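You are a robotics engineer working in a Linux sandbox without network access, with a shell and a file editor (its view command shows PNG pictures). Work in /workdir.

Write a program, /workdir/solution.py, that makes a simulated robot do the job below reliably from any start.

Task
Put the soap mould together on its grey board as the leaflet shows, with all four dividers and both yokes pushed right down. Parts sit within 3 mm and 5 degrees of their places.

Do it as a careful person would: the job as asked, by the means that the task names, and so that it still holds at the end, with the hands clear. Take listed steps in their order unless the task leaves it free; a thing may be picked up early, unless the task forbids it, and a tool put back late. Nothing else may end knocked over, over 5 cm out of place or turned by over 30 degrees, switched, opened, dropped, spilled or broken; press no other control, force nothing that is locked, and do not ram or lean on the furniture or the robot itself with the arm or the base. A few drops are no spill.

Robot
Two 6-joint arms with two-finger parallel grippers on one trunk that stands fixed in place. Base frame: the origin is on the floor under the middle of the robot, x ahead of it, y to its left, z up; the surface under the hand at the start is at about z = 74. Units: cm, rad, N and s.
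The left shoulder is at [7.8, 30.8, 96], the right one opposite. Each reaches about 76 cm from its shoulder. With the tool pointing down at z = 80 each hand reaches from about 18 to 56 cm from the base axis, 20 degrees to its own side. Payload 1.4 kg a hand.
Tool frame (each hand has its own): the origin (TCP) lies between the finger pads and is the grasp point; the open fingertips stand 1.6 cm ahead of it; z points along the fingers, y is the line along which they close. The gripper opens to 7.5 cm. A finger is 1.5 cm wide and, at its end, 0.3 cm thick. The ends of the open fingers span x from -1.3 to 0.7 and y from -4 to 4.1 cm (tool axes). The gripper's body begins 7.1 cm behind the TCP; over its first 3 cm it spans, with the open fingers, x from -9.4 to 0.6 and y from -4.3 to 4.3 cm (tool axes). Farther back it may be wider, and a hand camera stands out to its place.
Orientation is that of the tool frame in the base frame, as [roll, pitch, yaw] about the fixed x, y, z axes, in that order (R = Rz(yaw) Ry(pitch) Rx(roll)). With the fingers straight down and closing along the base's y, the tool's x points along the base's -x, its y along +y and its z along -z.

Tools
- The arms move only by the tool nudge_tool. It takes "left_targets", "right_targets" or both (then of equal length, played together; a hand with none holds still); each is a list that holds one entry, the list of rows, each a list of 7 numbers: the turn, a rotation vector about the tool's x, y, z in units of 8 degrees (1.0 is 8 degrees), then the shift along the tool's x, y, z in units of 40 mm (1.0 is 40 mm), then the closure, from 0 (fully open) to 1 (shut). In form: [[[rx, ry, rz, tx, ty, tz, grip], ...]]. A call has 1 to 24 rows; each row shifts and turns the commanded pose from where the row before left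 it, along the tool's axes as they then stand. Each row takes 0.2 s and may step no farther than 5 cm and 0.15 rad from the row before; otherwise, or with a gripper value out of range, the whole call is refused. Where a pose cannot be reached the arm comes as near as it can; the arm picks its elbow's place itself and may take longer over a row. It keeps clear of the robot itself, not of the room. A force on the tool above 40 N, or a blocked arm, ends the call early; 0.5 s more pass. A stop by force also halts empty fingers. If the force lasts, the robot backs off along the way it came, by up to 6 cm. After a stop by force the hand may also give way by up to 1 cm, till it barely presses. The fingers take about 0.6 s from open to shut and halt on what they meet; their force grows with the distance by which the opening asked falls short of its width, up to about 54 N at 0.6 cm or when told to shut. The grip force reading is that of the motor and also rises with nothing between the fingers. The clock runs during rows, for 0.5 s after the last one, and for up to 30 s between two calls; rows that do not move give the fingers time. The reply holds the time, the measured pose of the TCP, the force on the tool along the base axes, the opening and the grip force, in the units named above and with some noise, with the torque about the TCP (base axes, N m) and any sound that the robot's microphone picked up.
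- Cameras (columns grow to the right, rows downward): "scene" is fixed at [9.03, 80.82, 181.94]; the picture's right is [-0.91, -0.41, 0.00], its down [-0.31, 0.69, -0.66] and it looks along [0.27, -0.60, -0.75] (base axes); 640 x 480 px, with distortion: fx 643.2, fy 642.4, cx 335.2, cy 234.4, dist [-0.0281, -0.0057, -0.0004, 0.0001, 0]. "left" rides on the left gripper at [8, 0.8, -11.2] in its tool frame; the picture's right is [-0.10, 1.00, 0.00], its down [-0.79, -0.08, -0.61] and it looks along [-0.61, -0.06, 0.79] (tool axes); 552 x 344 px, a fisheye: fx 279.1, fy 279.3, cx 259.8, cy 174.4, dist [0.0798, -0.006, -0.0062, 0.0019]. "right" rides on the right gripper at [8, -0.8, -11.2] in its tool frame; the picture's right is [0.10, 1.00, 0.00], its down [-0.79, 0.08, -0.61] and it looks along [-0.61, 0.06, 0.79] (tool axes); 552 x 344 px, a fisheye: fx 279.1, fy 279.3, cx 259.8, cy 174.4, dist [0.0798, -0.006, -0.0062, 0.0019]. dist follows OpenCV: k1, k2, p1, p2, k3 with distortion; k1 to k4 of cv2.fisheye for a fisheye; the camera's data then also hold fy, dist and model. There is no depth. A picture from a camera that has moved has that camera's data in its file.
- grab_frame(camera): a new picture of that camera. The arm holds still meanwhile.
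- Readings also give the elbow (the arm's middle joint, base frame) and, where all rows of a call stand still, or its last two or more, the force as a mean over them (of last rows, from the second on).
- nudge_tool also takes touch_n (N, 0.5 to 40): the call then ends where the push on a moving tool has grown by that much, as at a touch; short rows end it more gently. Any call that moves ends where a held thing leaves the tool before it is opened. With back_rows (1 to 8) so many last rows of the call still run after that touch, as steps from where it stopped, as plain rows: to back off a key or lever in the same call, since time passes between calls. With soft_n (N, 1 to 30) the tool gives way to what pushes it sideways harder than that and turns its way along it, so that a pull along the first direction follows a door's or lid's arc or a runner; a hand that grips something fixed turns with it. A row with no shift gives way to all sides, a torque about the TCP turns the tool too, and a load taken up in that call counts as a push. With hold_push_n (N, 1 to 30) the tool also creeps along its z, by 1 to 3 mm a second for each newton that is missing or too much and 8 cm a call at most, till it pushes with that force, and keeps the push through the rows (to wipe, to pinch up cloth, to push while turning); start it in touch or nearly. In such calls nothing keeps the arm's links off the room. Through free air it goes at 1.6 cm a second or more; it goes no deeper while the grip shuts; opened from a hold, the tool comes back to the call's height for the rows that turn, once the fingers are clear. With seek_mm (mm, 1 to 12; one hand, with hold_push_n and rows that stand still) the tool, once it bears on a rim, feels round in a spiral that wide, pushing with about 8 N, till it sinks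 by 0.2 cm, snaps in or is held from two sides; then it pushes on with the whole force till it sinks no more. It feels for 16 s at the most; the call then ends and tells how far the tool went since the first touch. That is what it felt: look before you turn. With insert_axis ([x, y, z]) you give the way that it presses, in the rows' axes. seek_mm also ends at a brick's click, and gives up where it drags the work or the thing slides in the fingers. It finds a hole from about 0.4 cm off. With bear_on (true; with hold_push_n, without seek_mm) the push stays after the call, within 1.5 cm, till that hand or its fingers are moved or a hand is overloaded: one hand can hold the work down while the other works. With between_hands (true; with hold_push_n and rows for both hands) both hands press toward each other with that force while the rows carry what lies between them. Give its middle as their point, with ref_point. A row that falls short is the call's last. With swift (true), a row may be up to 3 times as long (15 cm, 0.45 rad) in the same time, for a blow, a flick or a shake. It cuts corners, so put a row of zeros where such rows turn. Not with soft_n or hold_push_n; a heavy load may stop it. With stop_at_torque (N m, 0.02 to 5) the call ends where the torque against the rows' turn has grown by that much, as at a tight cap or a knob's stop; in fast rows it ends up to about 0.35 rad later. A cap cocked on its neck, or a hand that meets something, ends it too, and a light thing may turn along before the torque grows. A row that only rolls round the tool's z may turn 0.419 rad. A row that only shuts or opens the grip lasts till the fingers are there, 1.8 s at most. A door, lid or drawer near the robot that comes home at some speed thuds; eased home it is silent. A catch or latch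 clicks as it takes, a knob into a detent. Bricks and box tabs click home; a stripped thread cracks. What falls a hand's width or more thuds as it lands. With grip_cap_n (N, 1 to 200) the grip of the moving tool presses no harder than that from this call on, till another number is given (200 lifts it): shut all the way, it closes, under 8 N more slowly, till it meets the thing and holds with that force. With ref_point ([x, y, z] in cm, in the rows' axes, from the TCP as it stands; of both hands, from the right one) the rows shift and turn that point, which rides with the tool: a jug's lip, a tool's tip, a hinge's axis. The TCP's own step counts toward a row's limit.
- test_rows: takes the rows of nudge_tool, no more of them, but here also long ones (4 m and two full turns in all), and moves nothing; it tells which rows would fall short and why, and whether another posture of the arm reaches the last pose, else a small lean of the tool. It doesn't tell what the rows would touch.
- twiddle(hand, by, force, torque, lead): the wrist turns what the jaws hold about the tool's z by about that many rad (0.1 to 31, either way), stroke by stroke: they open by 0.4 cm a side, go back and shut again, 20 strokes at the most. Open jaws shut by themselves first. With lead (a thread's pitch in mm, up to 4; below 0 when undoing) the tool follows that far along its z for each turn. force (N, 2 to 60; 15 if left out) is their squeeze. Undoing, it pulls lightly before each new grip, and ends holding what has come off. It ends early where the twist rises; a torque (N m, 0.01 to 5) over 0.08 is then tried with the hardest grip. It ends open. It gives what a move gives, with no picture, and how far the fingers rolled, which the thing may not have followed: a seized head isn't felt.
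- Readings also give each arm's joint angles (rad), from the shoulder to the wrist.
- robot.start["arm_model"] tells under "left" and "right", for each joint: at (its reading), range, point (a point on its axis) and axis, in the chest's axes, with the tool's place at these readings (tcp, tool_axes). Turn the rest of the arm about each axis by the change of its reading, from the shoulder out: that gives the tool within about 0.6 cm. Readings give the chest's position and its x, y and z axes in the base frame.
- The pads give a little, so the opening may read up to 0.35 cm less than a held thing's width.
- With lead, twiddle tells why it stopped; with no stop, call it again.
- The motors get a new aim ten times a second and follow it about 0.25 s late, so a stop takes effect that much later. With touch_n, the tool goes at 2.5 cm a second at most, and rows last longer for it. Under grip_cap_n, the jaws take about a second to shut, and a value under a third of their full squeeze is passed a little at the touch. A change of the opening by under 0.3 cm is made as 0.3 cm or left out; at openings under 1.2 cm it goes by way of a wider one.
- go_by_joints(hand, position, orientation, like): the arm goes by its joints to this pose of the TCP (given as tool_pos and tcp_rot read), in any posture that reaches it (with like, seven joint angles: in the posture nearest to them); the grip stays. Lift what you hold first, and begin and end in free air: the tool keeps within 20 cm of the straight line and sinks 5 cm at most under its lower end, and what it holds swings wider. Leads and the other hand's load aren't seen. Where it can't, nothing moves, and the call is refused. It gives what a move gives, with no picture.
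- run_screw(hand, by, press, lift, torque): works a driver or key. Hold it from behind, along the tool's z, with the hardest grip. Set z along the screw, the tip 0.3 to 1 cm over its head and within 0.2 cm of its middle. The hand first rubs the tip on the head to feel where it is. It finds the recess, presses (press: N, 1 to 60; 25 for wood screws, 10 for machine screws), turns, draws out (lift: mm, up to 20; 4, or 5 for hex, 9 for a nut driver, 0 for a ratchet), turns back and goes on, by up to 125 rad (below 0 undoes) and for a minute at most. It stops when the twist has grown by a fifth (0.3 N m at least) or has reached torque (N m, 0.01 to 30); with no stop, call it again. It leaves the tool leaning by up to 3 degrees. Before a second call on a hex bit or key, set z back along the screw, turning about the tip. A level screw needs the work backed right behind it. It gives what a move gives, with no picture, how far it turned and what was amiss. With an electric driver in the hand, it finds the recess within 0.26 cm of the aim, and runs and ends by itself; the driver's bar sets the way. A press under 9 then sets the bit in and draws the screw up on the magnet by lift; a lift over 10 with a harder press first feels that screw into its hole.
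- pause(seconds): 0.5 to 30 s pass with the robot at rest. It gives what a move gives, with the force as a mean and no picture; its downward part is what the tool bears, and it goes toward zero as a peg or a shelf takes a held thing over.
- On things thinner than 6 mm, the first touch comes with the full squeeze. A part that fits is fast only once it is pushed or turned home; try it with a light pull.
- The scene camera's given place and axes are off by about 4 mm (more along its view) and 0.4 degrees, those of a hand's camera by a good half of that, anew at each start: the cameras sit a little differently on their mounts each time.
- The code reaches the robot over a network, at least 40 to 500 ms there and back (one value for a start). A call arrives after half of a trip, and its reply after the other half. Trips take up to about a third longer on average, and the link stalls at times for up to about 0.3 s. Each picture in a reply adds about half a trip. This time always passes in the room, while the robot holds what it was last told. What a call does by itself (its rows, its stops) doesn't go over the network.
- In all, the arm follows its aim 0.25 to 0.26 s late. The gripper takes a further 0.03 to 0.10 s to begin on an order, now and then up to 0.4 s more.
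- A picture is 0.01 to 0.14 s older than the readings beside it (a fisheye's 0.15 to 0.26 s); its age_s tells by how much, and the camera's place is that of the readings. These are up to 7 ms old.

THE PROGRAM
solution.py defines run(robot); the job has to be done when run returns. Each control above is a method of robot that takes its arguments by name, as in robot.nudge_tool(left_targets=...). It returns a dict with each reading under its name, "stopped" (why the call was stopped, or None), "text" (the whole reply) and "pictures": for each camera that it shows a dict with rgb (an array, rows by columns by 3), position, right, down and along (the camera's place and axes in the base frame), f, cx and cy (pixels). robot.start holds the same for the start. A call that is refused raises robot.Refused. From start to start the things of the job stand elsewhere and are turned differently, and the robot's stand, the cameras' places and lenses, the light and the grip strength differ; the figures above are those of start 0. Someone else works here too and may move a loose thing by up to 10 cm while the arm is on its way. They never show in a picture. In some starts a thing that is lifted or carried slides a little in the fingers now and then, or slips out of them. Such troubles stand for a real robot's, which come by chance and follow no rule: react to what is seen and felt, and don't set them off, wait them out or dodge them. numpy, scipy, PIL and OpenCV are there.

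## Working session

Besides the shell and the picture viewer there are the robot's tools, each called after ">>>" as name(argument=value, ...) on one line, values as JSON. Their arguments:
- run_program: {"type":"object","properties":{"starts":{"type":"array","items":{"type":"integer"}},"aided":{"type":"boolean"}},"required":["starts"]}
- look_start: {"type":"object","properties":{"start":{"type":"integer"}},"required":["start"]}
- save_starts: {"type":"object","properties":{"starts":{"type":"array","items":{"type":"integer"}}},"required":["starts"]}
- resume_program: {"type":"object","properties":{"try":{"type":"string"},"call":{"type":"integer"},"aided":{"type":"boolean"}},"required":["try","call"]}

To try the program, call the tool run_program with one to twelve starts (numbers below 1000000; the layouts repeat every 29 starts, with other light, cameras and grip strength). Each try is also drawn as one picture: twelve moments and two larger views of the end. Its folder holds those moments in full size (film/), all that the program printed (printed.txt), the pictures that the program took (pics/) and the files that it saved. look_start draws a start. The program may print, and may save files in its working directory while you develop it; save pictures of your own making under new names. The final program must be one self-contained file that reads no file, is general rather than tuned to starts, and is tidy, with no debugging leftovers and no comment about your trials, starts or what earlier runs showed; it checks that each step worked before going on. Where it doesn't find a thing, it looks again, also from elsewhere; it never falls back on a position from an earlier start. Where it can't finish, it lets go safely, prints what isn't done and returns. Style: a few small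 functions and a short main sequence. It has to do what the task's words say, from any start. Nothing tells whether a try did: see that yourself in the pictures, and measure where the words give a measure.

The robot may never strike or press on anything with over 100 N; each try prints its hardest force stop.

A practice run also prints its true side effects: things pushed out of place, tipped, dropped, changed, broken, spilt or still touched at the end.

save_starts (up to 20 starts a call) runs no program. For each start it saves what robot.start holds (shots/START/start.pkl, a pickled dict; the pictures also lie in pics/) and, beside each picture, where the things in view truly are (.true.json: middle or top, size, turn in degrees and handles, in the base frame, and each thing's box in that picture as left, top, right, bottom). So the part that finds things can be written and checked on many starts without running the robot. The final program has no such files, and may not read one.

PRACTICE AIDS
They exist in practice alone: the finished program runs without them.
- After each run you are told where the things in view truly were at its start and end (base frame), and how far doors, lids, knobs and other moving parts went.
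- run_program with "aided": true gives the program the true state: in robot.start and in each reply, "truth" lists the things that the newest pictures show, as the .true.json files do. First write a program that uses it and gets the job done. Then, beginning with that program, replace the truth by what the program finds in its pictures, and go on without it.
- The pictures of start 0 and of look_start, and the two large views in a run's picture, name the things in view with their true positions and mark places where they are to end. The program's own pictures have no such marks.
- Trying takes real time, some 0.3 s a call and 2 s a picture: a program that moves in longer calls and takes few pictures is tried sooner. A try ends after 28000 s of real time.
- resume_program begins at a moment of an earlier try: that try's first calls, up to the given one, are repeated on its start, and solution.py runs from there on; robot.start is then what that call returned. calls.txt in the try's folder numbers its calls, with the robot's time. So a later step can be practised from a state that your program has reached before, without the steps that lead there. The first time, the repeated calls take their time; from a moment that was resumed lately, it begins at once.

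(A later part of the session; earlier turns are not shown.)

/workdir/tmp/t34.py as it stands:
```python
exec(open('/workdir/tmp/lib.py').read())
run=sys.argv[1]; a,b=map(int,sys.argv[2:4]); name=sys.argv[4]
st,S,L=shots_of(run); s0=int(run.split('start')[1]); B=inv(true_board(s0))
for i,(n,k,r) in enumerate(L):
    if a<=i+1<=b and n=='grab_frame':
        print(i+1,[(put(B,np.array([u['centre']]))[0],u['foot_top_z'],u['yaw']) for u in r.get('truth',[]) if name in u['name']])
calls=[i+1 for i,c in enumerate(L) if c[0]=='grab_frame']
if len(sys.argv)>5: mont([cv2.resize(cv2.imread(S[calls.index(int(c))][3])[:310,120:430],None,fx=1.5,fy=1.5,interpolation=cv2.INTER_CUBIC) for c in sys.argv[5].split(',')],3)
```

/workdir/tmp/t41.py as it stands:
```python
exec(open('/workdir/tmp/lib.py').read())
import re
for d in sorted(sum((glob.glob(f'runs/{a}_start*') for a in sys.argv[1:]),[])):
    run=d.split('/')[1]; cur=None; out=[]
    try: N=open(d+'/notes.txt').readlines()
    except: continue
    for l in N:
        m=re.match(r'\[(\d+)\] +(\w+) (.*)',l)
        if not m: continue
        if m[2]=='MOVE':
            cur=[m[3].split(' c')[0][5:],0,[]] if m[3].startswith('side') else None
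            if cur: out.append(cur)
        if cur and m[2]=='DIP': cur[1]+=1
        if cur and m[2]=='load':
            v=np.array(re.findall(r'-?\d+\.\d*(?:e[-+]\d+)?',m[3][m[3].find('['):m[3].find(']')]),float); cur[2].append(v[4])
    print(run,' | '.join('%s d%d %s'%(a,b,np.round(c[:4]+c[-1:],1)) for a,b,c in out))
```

>>> run_program(starts=[116,117,121,124,126,128,129,132,135,138,141,143], aided=true)

```text
start 116: the program ran to its end; ended at 777 s after 486 calls; force stops 0; side effects: none; picture: runs/024_start116/film.png
truly, at the start (base frame, cm): mould side middle [46.1, 12.3, 76.8], turned 2.0 degrees; mould end middle [45.9, -23.4, 76.7], turned 84.0 degrees; yoke middle [44.7, 33.8, 75.5], turned -57.0 degrees; mould side middle [63.6, 22.4, 76.8], turned 8.0 degrees; mould end middle [43.5, -34.4, 76.7], turned -176.0 degrees; yoke middle [36.7, -6.4, 75.5], turned 19.0 degrees; long divider middle [57.0, -28.3, 76.9], turned 0.0 degrees; cross divider middle [57.0, -32.1, 76.9], turned -90.0 degrees; cross divider middle [57.0, -35.9, 76.9], turned -90.0 degrees; cross divider middle [57.0, -39.7, 76.9], turned -90.0 degrees; red coupling middle [35.7, 43.9, 74.9], turned 180.0 degrees; yellow coupling middle [40.7, 43.9, 74.9], turned 180.0 degrees; green coupling middle [45.7, 43.9, 74.9], turned 180.0 degrees; blue coupling middle [50.3, 43.9, 74.9], turned -180.0 degrees; scent can middle [63.7, 38.0, 83.0], turned -90.0 degrees; colour can middle [63.7, 51.0, 83.0], turned -90.0 degrees
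truly, at the end (base frame, cm): mould side middle [43.6, -7.0, 78.2], turned 90.0 degrees; mould end middle [50.4, 2.8, 78.1], turned 90.0 degrees; yoke middle [50.5, 5.2, 80.2], turned -90.0 degrees; mould side middle [57.3, -6.9, 78.2], turned -90.0 degrees; mould end middle [50.5, -16.8, 78.1], turned -90.0 degrees; yoke middle [50.5, -19.1, 80.2], turned -90.0 degrees; long divider middle [50.5, -6.9, 78.5], turned 90.0 degrees; cross divider middle [50.5, -11.3, 78.5], turned -90.0 degrees; cross divider middle [50.5, -6.9, 78.5], turned -90.0 degrees; cross divider middle [50.4, -2.3, 78.5], turned -90.0 degrees; red coupling middle [35.7, 43.9, 74.9], turned 180.0 degrees; yellow coupling middle [40.7, 43.9, 74.9], turned 180.0 degrees; green coupling middle [45.7, 43.9, 74.9], turned 180.0 degrees; blue coupling middle [50.3, 43.9, 74.9], turned -180.0 degrees; scent can middle [63.7, 38.0, 83.0], turned -90.0 degrees
The mould is together.
calls 486 pictures 113 cpu 60 MB 259

start 117: the program ran to its end; ended at 672 s after 444 calls; force stops 0; side effects: none; picture: runs/024_start117/film.png
truly, at the start (base frame, cm): mould side middle [46.1, 13.1, 76.8], turned 6.0 degrees; mould end middle [41.0, -40.5, 76.7], turned 84.0 degrees; yoke middle [43.2, 18.3, 75.5], turned -89.0 degrees; mould side middle [62.1, 25.0, 76.8], turned 6.0 degrees; mould end middle [35.3, -26.7, 76.7], turned 152.0 degrees; yoke middle [35.5, 0.3, 75.5], turned -16.0 degrees; long divider middle [57.0, -28.3, 76.9], turned 0.0 degrees; cross divider middle [57.0, -32.1, 76.9], turned -90.0 degrees; cross divider middle [57.0, -35.9, 76.9], turned -90.0 degrees; cross divider middle [57.0, -39.7, 76.9], turned -90.0 degrees; red coupling middle [35.7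, 43.9, 74.9], turned 180.0 degrees; yellow coupling middle [40.7, 43.9, 74.9], turned 180.0 degrees; green coupling middle [45.7, 43.9, 74.9], turned 180.0 degrees; blue coupling middle [50.3, 43.9, 74.9], turned -180.0 degrees; scent can middle [63.7, 38.0, 83.0], turned -90.0 degrees; colour can middle [63.7, 51.0, 83.0], turned -90.0 degrees
truly, at the end (base frame, cm): mould side middle [43.6, -7.0, 78.2], turned 90.0 degrees; mould end middle [50.4, 2.7, 78.1], turned 90.0 degrees; yoke middle [50.4, 5.2, 80.2], turned -90.0 degrees; mould side middle [57.3, -6.9, 78.2], turned -90.0 degrees; mould end middle [50.5, -16.8, 78.1], turned -90.0 degrees; yoke middle [50.5, -19.1, 80.2], turned -90.0 degrees; long divider middle [50.5, -7.0, 78.5], turned 91.0 degrees; cross divider middle [50.5, -11.6, 78.5], turned -89.0 degrees; cross divider middle [50.5, -7.0, 78.5], turned -90.0 degrees; cross divider middle [50.4, -2.5, 78.5], turned -89.0 degrees; red coupling middle [35.7, 43.9, 74.9], turned 180.0 degrees; yellow coupling middle [40.7, 43.9, 74.9], turned 180.0 degrees; green coupling middle [45.7, 43.9, 74.9], turned 180.0 degrees; blue coupling middle [50.3, 43.9, 74.9], turned -180.0 degrees; scent can middle [63.7, 38.0, 83.0], turned -90.0 degrees
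The mould is together.
calls 444 pictures 107 cpu 62 MB 282

start 121: the program ran to its end; ended at 830 s after 513 calls; force stops 0; side effects: none; picture: runs/024_start121/film.png
truly, at the start (base frame, cm): mould side middle [45.3, 13.2, 76.8], turned 8.0 degrees; mould end middle [43.2, -28.8, 76.7], turned 171.0 degrees; yoke middle [48.2, 25.8, 75.5], turned -86.0 degrees; mould side middle [50.5, 18.5, 76.8], turned 180.0 degrees; mould end middle [35.1, -32.9, 76.7], turned -177.0 degrees; yoke middle [35.3, -14.9, 75.5], turned -152.0 degrees; long divider middle [57.0, -28.3, 76.9], turned 0.0 degrees; cross divider middle [57.0, -32.1, 76.9], turned -90.0 degrees; cross divider middle [57.0, -35.9, 76.9], turned -90.0 degrees; cross divider middle [57.0, -39.7, 76.9], turned -90.0 degrees; red coupling middle [35.7, 43.9, 74.9], turned 180.0 degrees; yellow coupling middle [40.7, 43.9, 74.9], turned 180.0 degrees; green coupling middle [45.7, 43.9, 74.9], turned 180.0 degrees; blue coupling middle [50.3, 43.9, 74.9], turned -180.0 degrees; scent can middle [63.7, 38.0, 83.0], turned -90.0 degrees; colour can middle [63.7, 51.0, 83.0], turned -90.0 degrees
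truly, at the end (base frame, cm): mould side middle [57.4, -7.0, 78.2], turned -90.0 degrees; mould end middle [50.5, 2.8, 78.1], turned 90.0 degrees; yoke middle [50.6, 5.2, 80.2], turned -90.0 degrees; mould side middle [43.7, -6.9, 78.2], turned 90.0 degrees; mould end middle [50.5, -16.7, 78.1], turned -90.0 degrees; yoke middle [50.6, -19.1, 80.2], turned -90.0 degrees; long divider middle [50.6, -7.0, 78.5], turned 90.0 degrees; cross divider middle [50.6, -11.4, 78.5], turned -90.0 degrees; cross divider middle [50.5, -7.1, 78.5], turned -90.0 degrees; cross divider middle [50.6, -2.4, 78.5], turned -90.0 degrees; red coupling middle [35.7, 43.9, 74.9], turned 180.0 degrees; yellow coupling middle [40.7, 43.9, 74.9], turned 180.0 degrees; green coupling middle [45.7, 43.9, 74.9], turned 180.0 degrees; blue coupling middle [50.3, 43.9, 74.9], turned -180.0 degrees; scent can middle [63.7, 38.0, 83.0], turned -90.0 degrees
The mould is together.
calls 513 pictures 118 cpu 62 MB 265

start 124: the program ran to its end; ended at 777 s after 439 calls; force stops 0; side effects: none; picture: runs/024_start124/film.png
truly, at the start (base frame, cm): mould side middle [41.3, 17.6, 76.8], turned 0.0 degrees; mould end middle [30.0, -25.8, 76.7], turned -152.0 degrees; yoke middle [36.9, 30.8, 75.5], turned 101.0 degrees; mould side middle [47.1, 23.7, 76.8], turned -180.0 degrees; mould end middle [42.8, -31.8, 76.7], turned 9.0 degrees; yoke middle [32.3, 1.6, 75.5], turned 174.0 degrees; long divider middle [52.0, -23.3, 76.9], turned 0.0 degrees; cross divider middle [52.0, -27.1, 76.9], turned -90.0 degrees; cross divider middle [52.0, -30.9, 76.9], turned -90.0 degrees; cross divider middle [52.0, -34.7, 76.9], turned -90.0 degrees; leaflet middle [67.6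, 0.0, 88.7], turned -90.0 degrees; red coupling middle [30.7, 48.9, 74.9], turned 180.0 degrees; yellow coupling middle [35.7, 48.9, 74.9], turned 180.0 degrees; scent can middle [58.7, 43.0, 83.0], turned -90.0 degrees
truly, at the end (base frame, cm): mould side middle [52.3, -1.9, 78.2], turned -90.0 degrees; mould end middle [45.4, -11.8, 78.1], turned -90.0 degrees; yoke middle [45.5, 10.3, 80.2], turned 90.0 degrees; mould side middle [38.6, -1.9, 78.2], turned 90.0 degrees; mould end middle [45.4, 7.9, 78.1], turned 90.0 degrees; yoke middle [45.5, -14.1, 80.2], turned 90.0 degrees; long divider middle [45.4, -2.1, 78.5], turned 90.0 degrees; cross divider middle [45.5, -6.5, 78.5], turned -90.0 degrees; cross divider middle [45.4, 2.5, 78.5], turned -90.0 degrees; cross divider middle [45.4, -2.0, 78.5], turned -90.0 degrees; red coupling middle [30.7, 48.9, 74.9], turned 180.0 degrees; yellow coupling middle [35.7, 48.9, 74.9], turned 180.0 degrees; green coupling middle [40.7, 48.9, 74.9], turned 180.0 degrees; blue coupling middle [45.3, 48.9, 74.9], turned -180.0 degrees; scent can middle [58.7, 43.0, 83.0], turned -90.0 degrees; colour can middle [58.7, 56.0, 83.0], turned -90.0 degrees
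Trying again: the yoke is not where it was.
The mould is together.
calls 439 pictures 106 cpu 66 MB 259

start 126: the program ran to its end; ended at 860 s after 488 calls; force stops 0; side effects: none; picture: runs/024_start126/film.png
truly, at the start (base frame, cm): mould side middle [40.6, 19.9, 76.8], turned 1.0 degrees; mould end middle [32.6, -35.6, 76.7], turned 4.0 degrees; yoke middle [43.6, 31.3, 75.5], turned -94.0 degrees; mould side middle [45.4, 24.3, 76.8], turned -179.0 degrees; mould end middle [56.0, -40.0, 76.7], turned -117.0 degrees; yoke middle [30.9, 4.3, 75.5], turned -163.0 degrees; long divider middle [52.0, -23.3, 76.9], turned 0.0 degrees; cross divider middle [52.0, -27.1, 76.9], turned -90.0 degrees; cross divider middle [52.0, -30.9, 76.9], turned -90.0 degrees; cross divider middle [52.0, -34.7, 76.9], turned -90.0 degrees; leaflet middle [67.6, 0.0, 88.7], turned -90.0 degrees
truly, at the end (base frame, cm): mould side middle [52.4, -1.9, 78.2], turned -90.0 degrees; mould end middle [45.5, 7.8, 78.1], turned 90.0 degrees; yoke middle [45.6, 10.2, 80.2], turned -90.0 degrees; mould side middle [38.6, -2.0, 78.2], turned 90.0 degrees; mould end middle [45.6, -11.8, 78.1], turned -90.0 degrees; yoke middle [45.5, -14.1, 80.2], turned 90.0 degrees; long divider middle [45.5, -1.9, 78.5], turned 90.0 degrees; cross divider middle [45.6, -6.4, 78.5], turned -89.0 degrees; cross divider middle [45.5, -2.0, 78.5], turned -89.0 degrees; cross divider middle [45.6, 2.6, 78.5], turned -89.0 degrees; red coupling middle [30.7, 48.9, 74.9], turned 180.0 degrees; yellow coupling middle [35.7, 48.9, 74.9], turned 180.0 degrees; green coupling middle [40.7, 48.9, 74.9], turned 180.0 degrees; blue coupling middle [45.3, 48.9, 74.9], turned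 -180.0 degrees; scent can middle [58.7, 43.0, 83.0], turned -90.0 degrees; colour can middle [58.7, 56.0, 83.0], turned -90.0 degrees
Trying again: the end has slid too far in the fingers.
The mould is together.
calls 488 pictures 114 cpu 67 MB 259

start 128: the program ran to its end; ended at 887 s after 454 calls; force stops 0; side effects: none; picture: runs/024_start128/film.png
truly, at the start (base frame, cm): mould side middle [45.5, 16.6, 76.8], turned -2.0 degrees; mould end middle [37.7, -34.9, 76.7], turned 75.0 degrees; yoke middle [45.6, 35.5, 75.5], turned -12.0 degrees; mould side middle [43.3, 21.9, 76.8], turned -174.0 degrees; mould end middle [34.0, -40.8, 76.7], turned -86.0 degrees; yoke middle [30.8, 3.3, 75.5], turned -165.0 degrees; long divider middle [52.0, -23.3, 76.9], turned 0.0 degrees; cross divider middle [52.0, -27.1, 76.9], turned -90.0 degrees; cross divider middle [52.0, -30.9, 76.9], turned -90.0 degrees; cross divider middle [52.0, -34.7, 76.9], turned -90.0 degrees; leaflet middle [67.6, 0.0, 88.7], turned -90.0 degrees; red coupling middle [30.7, 48.9, 74.9], turned 180.0 degrees; scent can middle [58.7, 43.0, 83.0], turned -90.0 degrees; yellow coupling middle [35.7, 48.9, 74.9], turned 180.0 degrees
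truly, at the end (base frame, cm): mould side middle [52.3, -2.0, 78.2], turned -90.0 degrees; mould end middle [45.5, 7.8, 78.1], turned 90.0 degrees; yoke middle [45.6, 10.1, 80.2], turned -90.0 degrees; mould side middle [38.7, -2.1, 78.2], turned 90.0 degrees; mould end middle [45.5, -11.8, 78.1], turned -90.0 degrees; yoke middle [45.5, -14.2, 80.2], turned 90.0 degrees; long divider middle [45.5, -2.1, 78.5], turned 90.0 degrees; cross divider middle [45.5, -6.5, 78.5], turned -90.0 degrees; cross divider middle [45.5, -2.0, 78.5], turned -90.0 degrees; cross divider middle [45.5, 2.5, 78.5], turned -90.0 degrees; red coupling middle [30.7, 48.9, 74.9], turned 180.0 degrees; yellow coupling middle [35.7, 48.9, 74.9], turned 180.0 degrees; green coupling middle [40.7, 48.9, 74.9], turned 180.0 degrees; blue coupling middle [45.3, 48.9, 74.9], turned -180.0 degrees; scent can middle [58.7, 43.0, 83.0], turned -90.0 degrees; colour can middle [58.7, 56.0, 83.0], turned -90.0 degrees
The mould is together.
calls 454 pictures 106 cpu 60 MB 258

start 129: the program ran to its end; ended at 764 s after 499 calls; force stops 0; side effects: none; picture: runs/024_start129/film.png
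truly, at the start (base frame, cm): mould side middle [50.3, 14.7, 76.8], turned -1.0 degrees; mould end middle [34.7, -27.9, 76.7], turned 160.0 degrees; yoke middle [41.5, 30.9, 75.5], turned -127.0 degrees; mould side middle [50.5, 18.5, 76.8], turned 180.0 degrees; mould end middle [45.8, -39.1, 76.7], turned 4.0 degrees; yoke middle [34.6, -8.2, 75.5], turned -158.0 degrees; long divider middle [57.0, -28.3, 76.9], turned 0.0 degrees; cross divider middle [57.0, -32.1, 76.9], turned -90.0 degrees; cross divider middle [57.0, -35.9, 76.9], turned -90.0 degrees; cross divider middle [57.0, -39.7, 76.9], turned -90.0 degrees; leaflet middle [72.6, -5.0, 88.7], turned -90.0 degrees
truly, at the end (base frame, cm): mould side middle [57.3, -7.1, 78.2], turned -90.0 degrees; mould end middle [50.5, -16.8, 78.1], turned -91.0 degrees; yoke middle [50.5, 5.2, 80.2], turned -91.0 degrees; mould side middle [43.6, -7.0, 78.2], turned 90.0 degrees; mould end middle [50.5, 2.8, 78.1], turned 90.0 degrees; yoke middle [50.4, -19.2, 80.2], turned 90.0 degrees; long divider middle [50.5, -7.0, 78.5], turned 90.0 degrees; cross divider middle [50.6, -11.5, 78.5], turned -90.0 degrees; cross divider middle [50.5, -7.0, 78.5], turned -90.0 degrees; cross divider middle [50.6, -2.4, 78.5], turned -90.0 degrees; red coupling middle [35.7, 43.9, 74.9], turned 180.0 degrees; yellow coupling middle [40.7, 43.9, 74.9], turned 180.0 degrees; green coupling middle [45.7, 43.9, 74.9], turned 180.0 degrees; blue coupling middle [50.3, 43.9, 74.9], turned -180.0 degrees; scent can middle [63.7, 38.0, 83.0], turned -90.0 degrees
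The mould is together.
calls 499 pictures 118 cpu 64 MB 259

start 132: the program ran to its end; ended at 940 s after 547 calls; force stops 0; side effects: none; picture: runs/024_start132/film.png
truly, at the start (base frame, cm): mould side middle [48.1, 14.1, 76.8], turned 1.0 degrees; mould end middle [40.9, -34.3, 76.7], turned 163.0 degrees; yoke middle [42.8, 31.8, 75.5], turned -58.0 degrees; mould side middle [56.2, 20.1, 76.8], turned 173.0 degrees; mould end middle [40.9, -44.0, 76.7], turned 98.0 degrees; yoke middle [33.9, -0.8, 75.5], turned -7.0 degrees; long divider middle [57.0, -28.3, 76.9], turned 0.0 degrees; cross divider middle [57.0, -32.1, 76.9], turned -90.0 degrees; cross divider middle [57.0, -35.9, 76.9], turned -90.0 degrees; cross divider middle [57.0, -39.7, 76.9], turned -90.0 degrees; red coupling middle [35.7, 43.9, 74.9], turned 180.0 degrees; yellow coupling middle [40.7, 43.9, 74.9], turned 180.0 degrees; green coupling middle [45.7, 43.9, 74.9], turned 180.0 degrees; blue coupling middle [50.3, 43.9, 74.9], turned -180.0 degrees; scent can middle [63.7, 38.0, 83.0], turned -90.0 degrees; colour can middle [63.7, 51.0, 83.0], turned -90.0 degrees
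truly, at the end (base frame, cm): mould side middle [57.3, -6.9, 78.2], turned -90.0 degrees; mould end middle [50.5, -16.7, 78.1], turned -90.0 degrees; yoke middle [50.6, 5.2, 80.2], turned -90.0 degrees; mould side middle [43.7, -6.9, 78.2], turned 90.0 degrees; mould end middle [50.5, 2.9, 78.1], turned 90.0 degrees; yoke middle [50.5, -19.1, 80.2], turned -90.0 degrees; long divider middle [50.5, -6.8, 78.5], turned 90.0 degrees; cross divider middle [50.5, -11.4, 78.5], turned -90.0 degrees; cross divider middle [50.5, -6.8, 78.5], turned -90.0 degrees; cross divider middle [50.5, -2.3, 78.5], turned -90.0 degrees; red coupling middle [35.7, 43.9, 74.9], turned 180.0 degrees; yellow coupling middle [40.7, 43.9, 74.9], turned 180.0 degrees; green coupling middle [45.7, 43.9, 74.9], turned 180.0 degrees; blue coupling middle [50.3, 43.9, 74.9], turned -180.0 degrees; scent can middle [63.7, 38.0, 83.0], turned -90.0 degrees
The mould is together.
calls 547 pictures 126 cpu 62 MB 259

start 135: the program ran to its end; ended at 1215 s after 794 calls; force stops 0; side effects: none; picture: runs/024_start135/film.png
truly, at the start (base frame, cm): mould side middle [44.6, 14.1, 76.8], turned -180.0 degrees; mould end middle [43.4, -43.1, 76.7], turned -86.0 degrees; yoke middle [48.2, 29.1, 75.5], turned -44.0 degrees; mould side middle [50.5, 18.5, 76.8], turned 180.0 degrees; mould end middle [42.2, -33.9, 76.7], turned -22.0 degrees; yoke middle [37.1, -8.2, 75.5], turned -15.0 degrees; long divider middle [57.0, -28.3, 76.9], turned 0.0 degrees; cross divider middle [57.0, -32.1, 76.9], turned -90.0 degrees; cross divider middle [57.0, -35.9, 76.9], turned -90.0 degrees; cross divider middle [57.0, -39.7, 76.9], turned -90.0 degrees; red coupling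 middle [35.7, 43.9, 74.9], turned 180.0 degrees; yellow coupling middle [40.7, 43.9, 74.9], turned 180.0 degrees; leaflet middle [71.6, -5.2, 88.7], turned -91.0 degrees; green coupling middle [45.7, 43.9, 74.9], turned 180.0 degrees; blue coupling middle [50.3, 43.9, 74.9], turned -180.0 degrees; scent can middle [63.7, 38.0, 83.0], turned -90.0 degrees
truly, at the end (base frame, cm): mould side middle [57.4, -7.0, 78.2], turned -90.0 degrees; mould end middle [50.6, -16.8, 78.1], turned -90.0 degrees; yoke middle [48.2, 29.1, 75.5], turned -44.0 degrees; mould side middle [43.7, -6.9, 78.2], turned 90.0 degrees; mould end middle [50.6, 2.9, 78.1], turned 90.0 degrees; yoke middle [37.1, -8.2, 75.5], turned -15.0 degrees; long divider middle [50.7, -6.8, 78.5], turned 90.0 degrees; cross divider middle [57.0, -32.1, 76.9], turned -90.0 degrees; cross divider middle [50.6, -6.9, 78.5], turned -90.0 degrees; cross divider middle [58.3, -43.9, 74.2], turned 88.0 degrees; red coupling middle [35.7, 43.9, 74.9], turned 180.0 degrees; yellow coupling middle [40.7, 43.9, 74.9], turned 180.0 degrees; green coupling middle [45.7, 43.9, 74.9], turned 180.0 degrees; blue coupling middle [50.3, 43.9, 74.9], turned -180.0 degrees; scent can middle [63.7, 38.0, 83.0], turned -90.0 degrees
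Trying again: the cross divider does not go in.
Trying again: the search did not find every cross divider.
Trying again: the search did not find every cross divider.
Trying again: the search did not find every cross divider.
Not done: still to be put in: cross divider, cross divider, yoke, yoke.
calls 794 pictures 188 cpu 134 MB 290

start 138: the program ran to its end; ended at 1021 s after 582 calls; force stops 0; side effects: none; picture: runs/024_start138/film.png
truly, at the start (base frame, cm): mould side middle [36.7, 13.3, 76.8], turned -6.0 degrees; mould end middle [42.5, -45.6, 76.7], turned -92.0 degrees; yoke middle [31.1, 28.1, 75.5], turned 71.0 degrees; mould side middle [43.8, 21.3, 76.8], turned -179.0 degrees; mould end middle [30.0, -28.1, 76.7], turned 119.0 degrees; yoke middle [24.9, -6.8, 75.5], turned -20.0 degrees; long divider middle [47.0, -28.3, 76.9], turned 0.0 degrees; cross divider middle [47.0, -32.1, 76.9], turned -90.0 degrees; cross divider middle [47.0, -35.9, 76.9], turned -90.0 degrees; cross divider middle [47.0, -39.7, 76.9], turned -90.0 degrees; leaflet middle [62.6, -5.0, 88.7], turned -90.0 degrees; red coupling middle [25.7, 43.9, 74.9], turned 180.0 degrees; yellow coupling middle [30.7, 43.9, 74.9], turned 180.0 degrees; scent can middle [53.7, 38.0, 83.0], turned -90.0 degrees; green coupling middle [35.7, 43.9, 74.9], turned 180.0 degrees
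truly, at the end (base frame, cm): mould side middle [47.3, -7.1, 78.2], turned -90.0 degrees; mould end middle [40.5, -16.9, 78.1], turned -90.0 degrees; yoke middle [40.5, 5.2, 80.2], turned 90.0 degrees; mould side middle [33.6, -7.1, 78.2], turned 90.0 degrees; mould end middle [40.4, 2.7, 78.1], turned 90.0 degrees; yoke middle [40.5, -19.3, 80.2], turned -90.0 degrees; long divider middle [40.5, -7.1, 78.5], turned 90.0 degrees; cross divider middle [40.5, -11.5, 78.5], turned -90.0 degrees; cross divider middle [40.5, -2.5, 78.5], turned -90.0 degrees; cross divider middle [40.5, -7.0, 78.5], turned -90.0 degrees; red coupling middle [25.7, 43.9, 74.9], turned 180.0 degrees; yellow coupling middle [30.7, 43.9, 74.9], turned 180.0 degrees; green coupling middle [35.7, 43.9, 74.9], turned 180.0 degrees; blue coupling middle [40.3, 43.9, 74.9], turned -180.0 degrees; scent can middle [53.7, 38.0, 83.0], turned -90.0 degrees; colour can middle [53.7, 51.0, 83.0], turned -90.0 degrees
The mould is together.
calls 582 pictures 134 cpu 67 MB 265

start 141: the program ran to its end; ended at 816 s after 468 calls; force stops 0; side effects: none; picture: runs/024_start141/film.png
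truly, at the start (base frame, cm): mould side middle [45.1, 12.2, 76.8], turned -3.0 degrees; mould end middle [35.8, -36.9, 76.7], turned -144.0 degrees; yoke middle [37.1, 31.6, 75.5], turned 61.0 degrees; mould side middle [41.7, 16.4, 76.8], turned 179.0 degrees; mould end middle [56.6, -7.6, 76.7], turned 9.0 degrees; yoke middle [33.8, -19.4, 75.5], turned 9.0 degrees; long divider middle [52.0, -28.3, 76.9], turned 0.0 degrees; cross divider middle [52.0, -32.1, 76.9], turned -90.0 degrees; cross divider middle [52.0, -35.9, 76.9], turned -90.0 degrees; cross divider middle [52.0, -39.7, 76.9], turned -90.0 degrees; red coupling middle [30.7, 43.9, 74.9], turned 180.0 degrees; yellow coupling middle [35.7, 43.9, 74.9], turned 180.0 degrees; green coupling middle [40.7, 43.9, 74.9], turned 180.0 degrees; scent can middle [58.7, 38.0, 83.0], turned -90.0 degrees; blue coupling middle [45.3, 43.9, 74.9], turned -180.0 degrees; leaflet middle [67.6, -5.0, 88.7], turned -90.0 degrees
truly, at the end (base frame, cm): mould side middle [52.3, -7.0, 78.2], turned -90.0 degrees; mould end middle [45.4, -16.8, 78.1], turned -90.0 degrees; yoke middle [45.5, 5.2, 80.2], turned 90.0 degrees; mould side middle [38.6, -7.0, 78.2], turned 90.0 degrees; mould end middle [45.5, 2.8, 78.1], turned 90.0 degrees; yoke middle [45.5, -19.1, 80.2], turned 90.0 degrees; long divider middle [45.5, -7.0, 78.5], turned 90.0 degrees; cross divider middle [45.5, -11.5, 78.5], turned -90.0 degrees; cross divider middle [45.5, -2.5, 78.5], turned -90.0 degrees; cross divider middle [45.5, -7.0, 78.5], turned -90.0 degrees; red coupling middle [30.7, 43.9, 74.9], turned 180.0 degrees; yellow coupling middle [35.7, 43.9, 74.9], turned 180.0 degrees; green coupling middle [40.7, 43.9, 74.9],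 turned 180.0 degrees; blue coupling middle [45.3, 43.9, 74.9], turned -180.0 degrees; scent can middle [58.7, 38.0, 83.0], turned -90.0 degrees; colour can middle [58.7, 51.0, 83.0], turned -90.0 degrees
The mould is together.
calls 468 pictures 110 cpu 62 MB 288

start 143: the program ran to its end; ended at 754 s after 487 calls; force stops 0; side effects: none; picture: runs/024_start143/film.png
truly, at the start (base frame, cm): mould side middle [49.0, 11.8, 76.8], turned -4.0 degrees; mould end middle [33.5, -26.3, 76.7], turned 14.0 degrees; yoke middle [40.6, 32.5, 75.5], turned -68.0 degrees; mould side middle [45.7, 19.7, 76.8], turned 170.0 degrees; mould end middle [43.8, -36.3, 76.7], turned -167.0 degrees; yoke middle [33.6, -0.8, 75.5], turned -5.0 degrees; long divider middle [57.0, -28.3, 76.9], turned 0.0 degrees; cross divider middle [57.0, -32.1, 76.9], turned -90.0 degrees; cross divider middle [57.0, -35.9, 76.9], turned -90.0 degrees; cross divider middle [57.0, -39.7, 76.9], turned -90.0 degrees; leaflet middle [72.6, -5.0, 88.7], turned -90.0 degrees; red coupling middle [35.7, 43.9, 74.9], turned 180.0 degrees
truly, at the end (base frame, cm): mould side middle [57.3, -6.9, 78.2], turned -90.0 degrees; mould end middle [50.4, 2.8, 78.1], turned 91.0 degrees; yoke middle [50.5, 5.2, 80.2], turned -90.0 degrees; mould side middle [43.6, -7.1, 78.2], turned 90.0 degrees; mould end middle [50.5, -16.8, 78.1], turned -89.0 degrees; yoke middle [50.4, -19.2, 80.2], turned -89.0 degrees; long divider middle [50.4, -7.1, 78.5], turned 90.0 degrees; cross divider middle [50.5, -11.6, 78.5], turned -90.0 degrees; cross divider middle [50.4, -7.1, 78.5], turned -89.0 degrees; cross divider middle [50.5, -2.5, 78.5], turned -90.0 degrees; red coupling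 middle [35.7, 43.9, 74.9], turned 180.0 degrees; yellow coupling middle [40.7, 43.9, 74.9], turned 180.0 degrees; green coupling middle [45.7, 43.9, 74.9], turned 180.0 degrees; blue coupling middle [50.3, 43.9, 74.9], turned -180.0 degrees; scent can middle [63.7, 38.0, 83.0], turned -90.0 degrees
Trying again: the yoke is not where it was.
Trying again: the yoke is not where it was.
The mould is together.
calls 487 pictures 114 cpu 69 MB 257
```

```bash
cd /workdir; python3 tmp/t41.py 024; python3 tmp/t39.py 024 | cut -c1-200;  grep -E 'MOVE|DIP|TROUBLE|SLID|GONE|BACK|STOP|guess' runs/024_start135/notes.txt | cut -c1-110 | tail -42; python3 tmp/t47.py 024
```

```text
024_start116 L6.0/35 in7 d1 [0.4 0.4 0.4 0.4 0.5] | R9.0/25 t-10 d3 [-0.1  0.2  0.2  0.2 -0.2]
024_start117 L6.0/35 in5 d1 [0.2 0.2 0.2 0.2 0.2] | R9.0/25 d1 [-0.4 -0.5 -0.4 -0.4 -0.4]
024_start121 L6.0/40 in5 d1 [0.3 0.3 0.3 0.3 0.4] | L9.0/15 d1 [-0.   0.5  0.1 -0.1 -0.4]
024_start124 L9.0/25 d1 [-0.   0.1  0.1  0.1  0.2] | L9.0/5 d1 [0.4 0.3 0.3 0.3 0.4]
024_start126 L7.5/20 d1 [-0.4 -0.2 -0.1 -0.1 -0.1] | L9.0/5 d1 [0.2 0.3 0.3 0.2 0.3]
024_start128 L9.0/25 d1 [0.  0.1 0.2 0.3 0.3] | L9.0/5 d1 [0.2 0.2 0.3 2.1 2.3]
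024_start129 L6.0/40 shallow tight in5 d1 [0.4 0.4 0.4 0.4 0.5] | L9.0/15 d1 [ 0.6  0.2  0.  -0.  -0. ]
024_start132 L6.0/40 in5 d7 [0.4 0.4 0.4 0.4 0.5] | L9.0/15 d1 [ 0.1 -0.  -0.2 -0.3 -0.4]
024_start135 R6.0/30 in3 d1 [-0.2 -0.1 -0.1 -0.1 -0.1] | L9.0/10 d1 [-0.2 -0.2 -0.2  1.5  1.8]
024_start138 L9.0/15 d7 [-0.7 -1.2 -1.4 -1.4 -1.9] | L9.0/5 d1 [0.4 0.3 0.3 0.3 0.5]
024_start141 L6.0/25 d2 [ 0.4  0.4  0.4  0.4 -0.2] | L9.0/5 d1 [0.2 0.2 0.2 0.2 0. ]
024_start143 L6.0/40 d1 [-0.  -0.2 -0.1 -0.1 -0.1] | L9.0/10 d1 [-0.6 -0.6 -0.6 -0.5 -0.4]
side calls [ 32.   59.7 153. ] dips [ 0 20  1  1  0  0  0  2] DOWN [-0.1  1.9  4.9  5.8] LEFT along,across,up,roll 90/100: [0.8 1.3 0.7 1. ] [1.4 2.  1.2 1.7]
end calls [35.  44.5 61. ] dips [ 0 22  1  1] DOWN [-2.6  0.1  0.9  1.7] LEFT along,across,up,roll 90/100: [1.4 1.7 1.  1.8] [2.  3.5 1.5 2.2]
long divider calls [31.  35.8 37. ] dips [ 0 12] DOWN [-3.1 -0.4  0.7  0.8] LEFT along,across,up,roll 90/100: [1.2 1.5 1.1 1. ] [1.6 2.  1.6 1.4]
cross divider calls [40.  52.8 64. ] dips [ 0  0 30  3  1] DOWN [-0.6  0.2  0.9  2.6] LEFT along,across,up,roll 90/100: [1.  1.8 1.  1.3] [1.6 2.7 1.2 3.5]
yoke calls [40.  53.7 58. ] dips [ 0  0 22] DOWN [-1.8 -0.6  0.1  1. ] LEFT along,across,up,roll 90/100: [0.6 1.  0.8 1. ] [0.9 1.4 1.1 1.3]
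[671]   guess 12 cross divider 0.16 [34.78  6.12  0.6 ]
[671]   guess 6 cross divider 0.17 [34.82  6.32  0.6 ]
[671]   guess 3 cross divider 0.17 [34.81  6.29  0.6 ]
[705]   guess 12 cross divider 0.02 [-4.5  -0.    2.21]
[705]   guess 6 cross divider 0.03 [-4.5   0.    2.23]
[705]   guess 3 cross divider 0.02 [-4.5   0.01  2.25]
[705]   guess 12 cross divider 0.03 [4.5  0.   2.21]
[705]   guess 6 cross divider 0.02 [4.5  0.01 2.19]
[705]   guess 3 cross divider 0.03 [4.5  0.01 2.19]
[705] TROUBLE the search did not find every cross divider
[715]   guess 12 cross divider 0.0 [-4.5  0.   2.2]
[715]   guess 6 cross divider 0.0 [-4.5  0.   2.2]
[715]   guess 3 cross divider 0.0 [-4.5  0.   2.2]
[715]   guess 12 cross divider 0.09 [ 4.5  -0.    2.21]
[715]   guess 6 cross divider 0.09 [ 4.5  -0.    2.21]
[715]   guess 3 cross divider 0.09 [ 4.5  -0.    2.22]
[715]   guess 12 cross divider 0.18 [34.78  6.17  0.6 ]
[715]   guess 6 cross divider 0.19 [34.82  6.27  0.6 ]
[715]   guess 3 cross divider 0.19 [34.81  6.26  0.6 ]
[749]   guess 12 cross divider 0.02 [-4.5   0.01  2.21]
[749]   guess 6 cross divider 0.03 [-4.51  0.02  2.23]
[749]   guess 3 cross divider 0.02 [-4.51  0.02  2.23]
[749]   guess 12 cross divider 0.03 [4.5  0.01 2.2 ]
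[749]   guess 6 cross divider 0.03 [4.51 0.01 2.19]
[749]   guess 3 cross divider 0.03 [4.51 0.   2.19]
[749] TROUBLE the search did not find every cross divider
[759]   guess 12 cross divider 0.0 [-4.5  0.   2.2]
[759]   guess 6 cross divider 0.0 [-4.5  0.   2.2]
[759]   guess 3 cross divider 0.0 [-4.5  0.   2.2]
[759]   guess 12 cross divider 0.11 [ 4.5  -0.    2.21]
[759]   guess 6 cross divider 0.11 [ 4.5  -0.    2.23]
[759]   guess 3 cross divider 0.11 [ 4.49 -0.    2.23]
[759]   guess 12 cross divider 0.18 [34.78  6.23  0.6 ]
[759]   guess 6 cross divider 0.17 [34.8   6.21  0.6 ]
[759]   guess 3 cross divider 0.14 [34.72  6.21  0.61]
[793]   guess 12 cross divider 0.04 [-4.48  0.01  2.18]
[793]   guess 6 cross divider 0.03 [-4.48  0.01  2.2 ]
[793]   guess 3 cross divider 0.04 [-4.47 -0.    2.21]
[793]   guess 12 cross divider 0.03 [4.5  0.   2.21]
[793]   guess 6 cross divider 0.03 [4.49 0.   2.22]
[793]   guess 3 cross divider 0.03 [ 4.49 -0.    2.22]
[793] TROUBLE the search did not find every cross divider
024_start126 long divider 204 6 [ 1.16 -0.63]
024_start132 cross divider 342 8 [2.33 0.08]
024_start135 side 79 7 [-1.17  0.4 ]
024_start135 cross divider 320 72 [6.19 0.27]
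```

```bash
cd /workdir; awk -F'[][]' '$2>=305 && $2<=672' runs/024_start135/notes.txt | grep -E 'MOVE|DIP|TROUBLE|SLID|GONE|BACK|STOP|sink|down' | cut -c1-110 | awk 'NR<14 || /DIP|BACK|TROU|GONE/ || NR>44'; python3 tmp/t34.py 024_start135 312 665 cross | sed 's/array//g' | awk '{print}' | cut -c1-170 | awk 'NR<8 || NR%6==0 || NR>68'
```

```text
[305]   sink -0.7 [ 2.48 -0.53 -0.94 -0.82 -0.22]
[309] MOVE cross divider R2.4/20 c1
[316]   down [ 0.05 -0.14 -0.05  0.1   0.18  0.12]
[338]   SLID [-0.    0.    0.17 -0.05  2.57  0.  ] 1 22.0 0.95
[345]   sink 4.05 [ 0.11 -0.24  0.14 43.52 44.26]
[346]   sink 3.4 [ 1.01  0.86  0.94 42.89 43.96]
[348]   DIP 4.7 [ 1.78  0.16  0.21 43.32 44.86] 0 0
[357]   sink 4.05 [-0.22 -0.1  -0.28 43.09 42.95]
[358]   sink 3.4 [ 1.55  0.26  1.12 42.81 43.37]
[360]   DIP 4.7 [ 1.96 -0.08  0.72 42.9  43.76] 0 0
[365]   sink 4.05 [-0.42  0.12  0.26 42.88 42.56]
[366]   sink 3.4 [ 2.41 -0.53 -0.79 42.44 43.19]
[368]   DIP 4.7 [ 2.57 -0.27 -0.39 42.67 43.86] 0 0
[390]   DIP 4.7 [ 2.6   0.34 -0.12 41.62 42.44] 0 0.05
[410]   DIP 4.7 [ 2.76 -0.27 -0.03 41.95 42.76] 0 -0.05
[425]   DIP 4.7 [ 4.52  1.14  1.59 41.95 43.3 ] 0.08 0
[448]   DIP 4.7 [ 2.33  0.19  0.54 42.38 43.42] -0.08 0
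[471]   DIP 4.7 [ 3.54  0.72  0.17 42.59 43.89] 0 0.1
[483]   DIP 4.7 [ 3.25 -0.46 -0.61 42.57 44.11] 0 -0.1
[493]   DIP 4.7 [ 2.38  0.51  0.42 42.57 43.86] 0 0
[507]   DIP 4.7 [ 2.91  0.48  0.42 34.8  35.21] 0.17 0
[519]   DIP 2.25 [ 2.25  1.39  1.17 24.52 25.63] 0 0
[532]   DIP 2.25 [ 2.32  1.42  1.21 24.45 25.23] 0 0
[540]   DIP 2.25 [ 2.31  1.38  1.35 24.24 25.2 ] 0 0
[550]   DIP 2.25 [ 2.15  1.73  1.74 24.17 25.33] 0 0.05
[556]   sink 1.6 [ 1.49  2.65  2.84 23.78 24.98]
[558]   DIP 2.25 [ 1.95  1.54  1.47 23.89 25.48] 0 -0.05
[572]   sink 1.6 [ 1.4   0.15 -0.03 24.13 24.8 ]
[574]   DIP 2.25 [ 2.1   0.58  0.48 24.28 25.3 ] 0.08 0
[594]   sink 1.6 [ 1.95  1.22  1.32 23.95 24.82]
[596]   DIP 2.25 [ 1.31  0.97  0.76 24.26 25.38] -0.08 0
[604]   sink 1.6 [-0.1  -0.31 -0.31 24.47 24.31]
[606]   DIP 2.25 [ 0.32  0.44  0.42 24.65 25.17] 0 0.1
[614]   sink 1.6 [ 0.95  1.47  1.69 23.81 24.89]
[616]   DIP 2.25 [ 1.27  0.35  0.58 23.96 25.6 ] 0 -0.1
[622]   sink 1.6 [ 0.91 -0.2  -0.24 24.27 24.6 ]
[624]   DIP 2.25 [ 0.96  0.38  0.35 24.34 25.1 ] 0 0
[636]   sink 1.6 [ 0.77  1.02  0.7  24.54 24.62]
[638]   DIP 2.25 [ 2.62  0.6   0.28 24.4  24.81] 0.17 0
[648]   sink 1.6 [ 0.93  0.54  0.54 24.72 24.86]
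[650]   DIP 2.25 [-0.59  0.34  0.27 24.79 25.23] -0.17 0
[652] BACK [-4.6   0.08  5.13] 0.33
[655]   sink -1 [ -1.03   2.11   2.28 -12.67 -13.06]
[656]   sink -2 [ -2.69   0.85   0.89 -23.64 -24.75]
[657]   sink -3 [  1.97   1.31   1.67 -26.93 -25.83]
[658]   sink -4 [  6.48  -0.88  -0.92 -30.71 -27.45]
[662]   GONE cross divider 87.0 0.0
[662] TROUBLE the cross divider does not go in
312 [(([25.2,  6.5,  2.9]), [74.6, 79.1], -90.0), (([0.1, 0.1, 4.5]), [76.2, 80.7], -90.0), (([32.8,  6.5,  2.9]), [74.6, 79.1], -90.0)]
315 [(([25.2,  6.5,  2.9]), [74.6, 79.1], -90.0), (([0.1, 0.1, 4.5]), [76.2, 80.7], -90.0), (([32.8,  6.5,  2.9]), [74.6, 79.1], -90.0)]
320 [(([25.2,  6.5,  2.9]), [74.6, 79.1], -90.0), (([0.1, 0.1, 4.5]), [76.2, 80.7], -90.0), (([32.8,  6.6,  8.1]), [79.9, 84.4], -90.0)]
323 [(([25.2,  6.5,  2.9]), [74.6, 79.1], -90.0), (([0.1, 0.1, 4.5]), [76.2, 80.7], -90.0), (([-4.4,  0. , 10.8]), [82.1, 87.4], -90.0)]
329 [(([25.2,  6.5,  2.9]), [74.6, 79.1], -90.0), (([0.1, 0.1, 4.5]), [76.2, 80.7], -90.0), (([-4.2, -0.2,  9.1]), [80.5, 85.7], -90.0)]
335 [(([25.2,  6.5,  2.9]), [74.6, 79.1], -90.0), (([0.1, 0.1, 4.5]), [76.2, 80.7], -90.0), (([-4.4, -0.1,  9.2]), [80.1, 86.3], -90.0)]
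338 [(([25.2,  6.5,  2.9]), [74.6, 79.1], -90.0), (([0.1, 0.1, 4.5]), [76.2, 80.7], -90.0), (([-4.5,  0. , 10.3]), [81.2, 87.4], -90.0)]
360 [(([25.2,  6.5,  2.9]), [74.6, 79.1], -90.0), (([0.2, 0.1, 4.5]), [76.2, 80.7], -90.0), (([-4.3,  0. ,  8.6]), [79.8, 85.4], -89.0)]
390 [(([25.2,  6.5,  2.9]), [74.6, 79.1], -90.0), (([0.2, 0.1, 4.5]), [76.2, 80.7], -90.0), (([-4.3,  0. ,  8.2]), [78.9, 85.4], -90.0)]
421 [(([25.2,  6.5,  2.9]), [74.6, 79.1], -90.0), (([0.2, 0.1, 4.5]), [76.2, 80.7], -90.0), (([-4.2, -0.1,  9.2]), [80.1, 86.3], -90.0)]
455 [(([25.2,  6.5,  2.9]), [74.6, 79.1], -90.0), (([0.1, 0.1, 4.5]), [76.2, 80.7], -90.0), (([-4.4, -0.3,  9.2]), [80.1, 86.3], -90.0)]
483 [(([25.2,  6.5,  2.9]), [74.6, 79.1], -90.0), (([0.1, 0.1, 4.5]), [76.2, 80.7], -90.0), (([-4.3,  0.1,  8.5]), [79.6, 85.4], -90.0)]
513 [(([25.2,  6.5,  2.9]), [74.6, 79.1], -90.0), (([0.1, 0.1, 4.5]), [76.2, 80.7], -90.0), (([-4.3,  0. ,  7. ]), [78.1, 84.0], -90.0)]
537 [(([25.2,  6.5,  2.9]), [74.6, 79.1], -90.0), (([0.1, 0.1, 4.5]), [76.2, 80.7], -90.0), (([-4.4, -0.1,  7. ]), [78.1, 83.9], -89.0)]
558 [(([25.2,  6.5,  2.9]), [74.6, 79.1], -90.0), (([0.1, 0.1, 4.5]), [76.2, 80.7], -90.0), (([-4.5,  0.1,  6.7]), [77.8, 83.5], -89.0)]
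593 [(([25.2,  6.5,  2.9]), [74.6, 79.1], -90.0), (([0.1, 0.1, 4.5]), [76.2, 80.7], -90.0), (([-4.5, -0.1,  7.1]), [78.2, 84.0], -90.0)]
616 [(([25.2,  6.5,  2.9]), [74.6, 79.1], -90.0), (([-0. ,  0.1,  4.5]), [76.2, 80.7], -90.0), (([-4.6,  0. ,  6.7]), [77.8, 83.5], -89.0)]
629 [(([25.2,  6.5,  2.9]), [74.6, 79.1], -90.0), (([-0. ,  0.1,  4.5]), [76.2, 80.7], -90.0), (([-4.6,  0. ,  7. ]), [78.1, 84.0], -89.0)]
635 [(([25.2,  6.5,  2.9]), [74.6, 79.1], -90.0), (([-0. ,  0.1,  4.5]), [76.2, 80.7], -90.0), (([-4.6,  0.1,  7. ]), [78.1, 83.9], -89.0)]
638 [(([25.2,  6.5,  2.9]), [74.6, 79.1], -90.0), (([-0. ,  0.1,  4.5]), [76.2, 80.7], -90.0), (([-4.7,  0.1,  6.7]), [77.8, 83.6], -90.0)]
644 [(([25.2,  6.5,  2.9]), [74.6, 79.1], -90.0), (([-0. ,  0.1,  4.5]), [76.2, 80.7], -90.0), (([-4.5, -0.2,  6.7]), [77.8, 83.6], -90.0)]
647 [(([25.2,  6.5,  2.9]), [74.6, 79.1], -90.0), (([-0. ,  0.1,  4.5]), [76.2, 80.7], -90.0), (([-4.6, -0.3,  7. ]), [78.1, 83.9], -90.0)]
650 [(([25.2,  6.5,  2.9]), [74.6, 79.1], -90.0), (([-0. ,  0.1,  4.5]), [76.2, 80.7], -90.0), (([-4.7, -0.2,  6.7]), [77.8, 83.6], -90.0)]
662 [(([25.2,  6.5,  2.9]), [74.6, 79.1], -90.0), (([-0. ,  0.1,  4.5]), [76.2, 80.7], -90.0), (([37. ,  7.8,  0.2]), [74.0, 74.4], 88.0)]
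665 [(([25.2,  6.5,  2.9]), [74.6, 79.1], -90.0), (([-0. ,  0.1,  4.5]), [76.2, 80.7], -90.0), (([37. ,  7.8,  0.2]), [74.0, 74.4], 88.0)]
```

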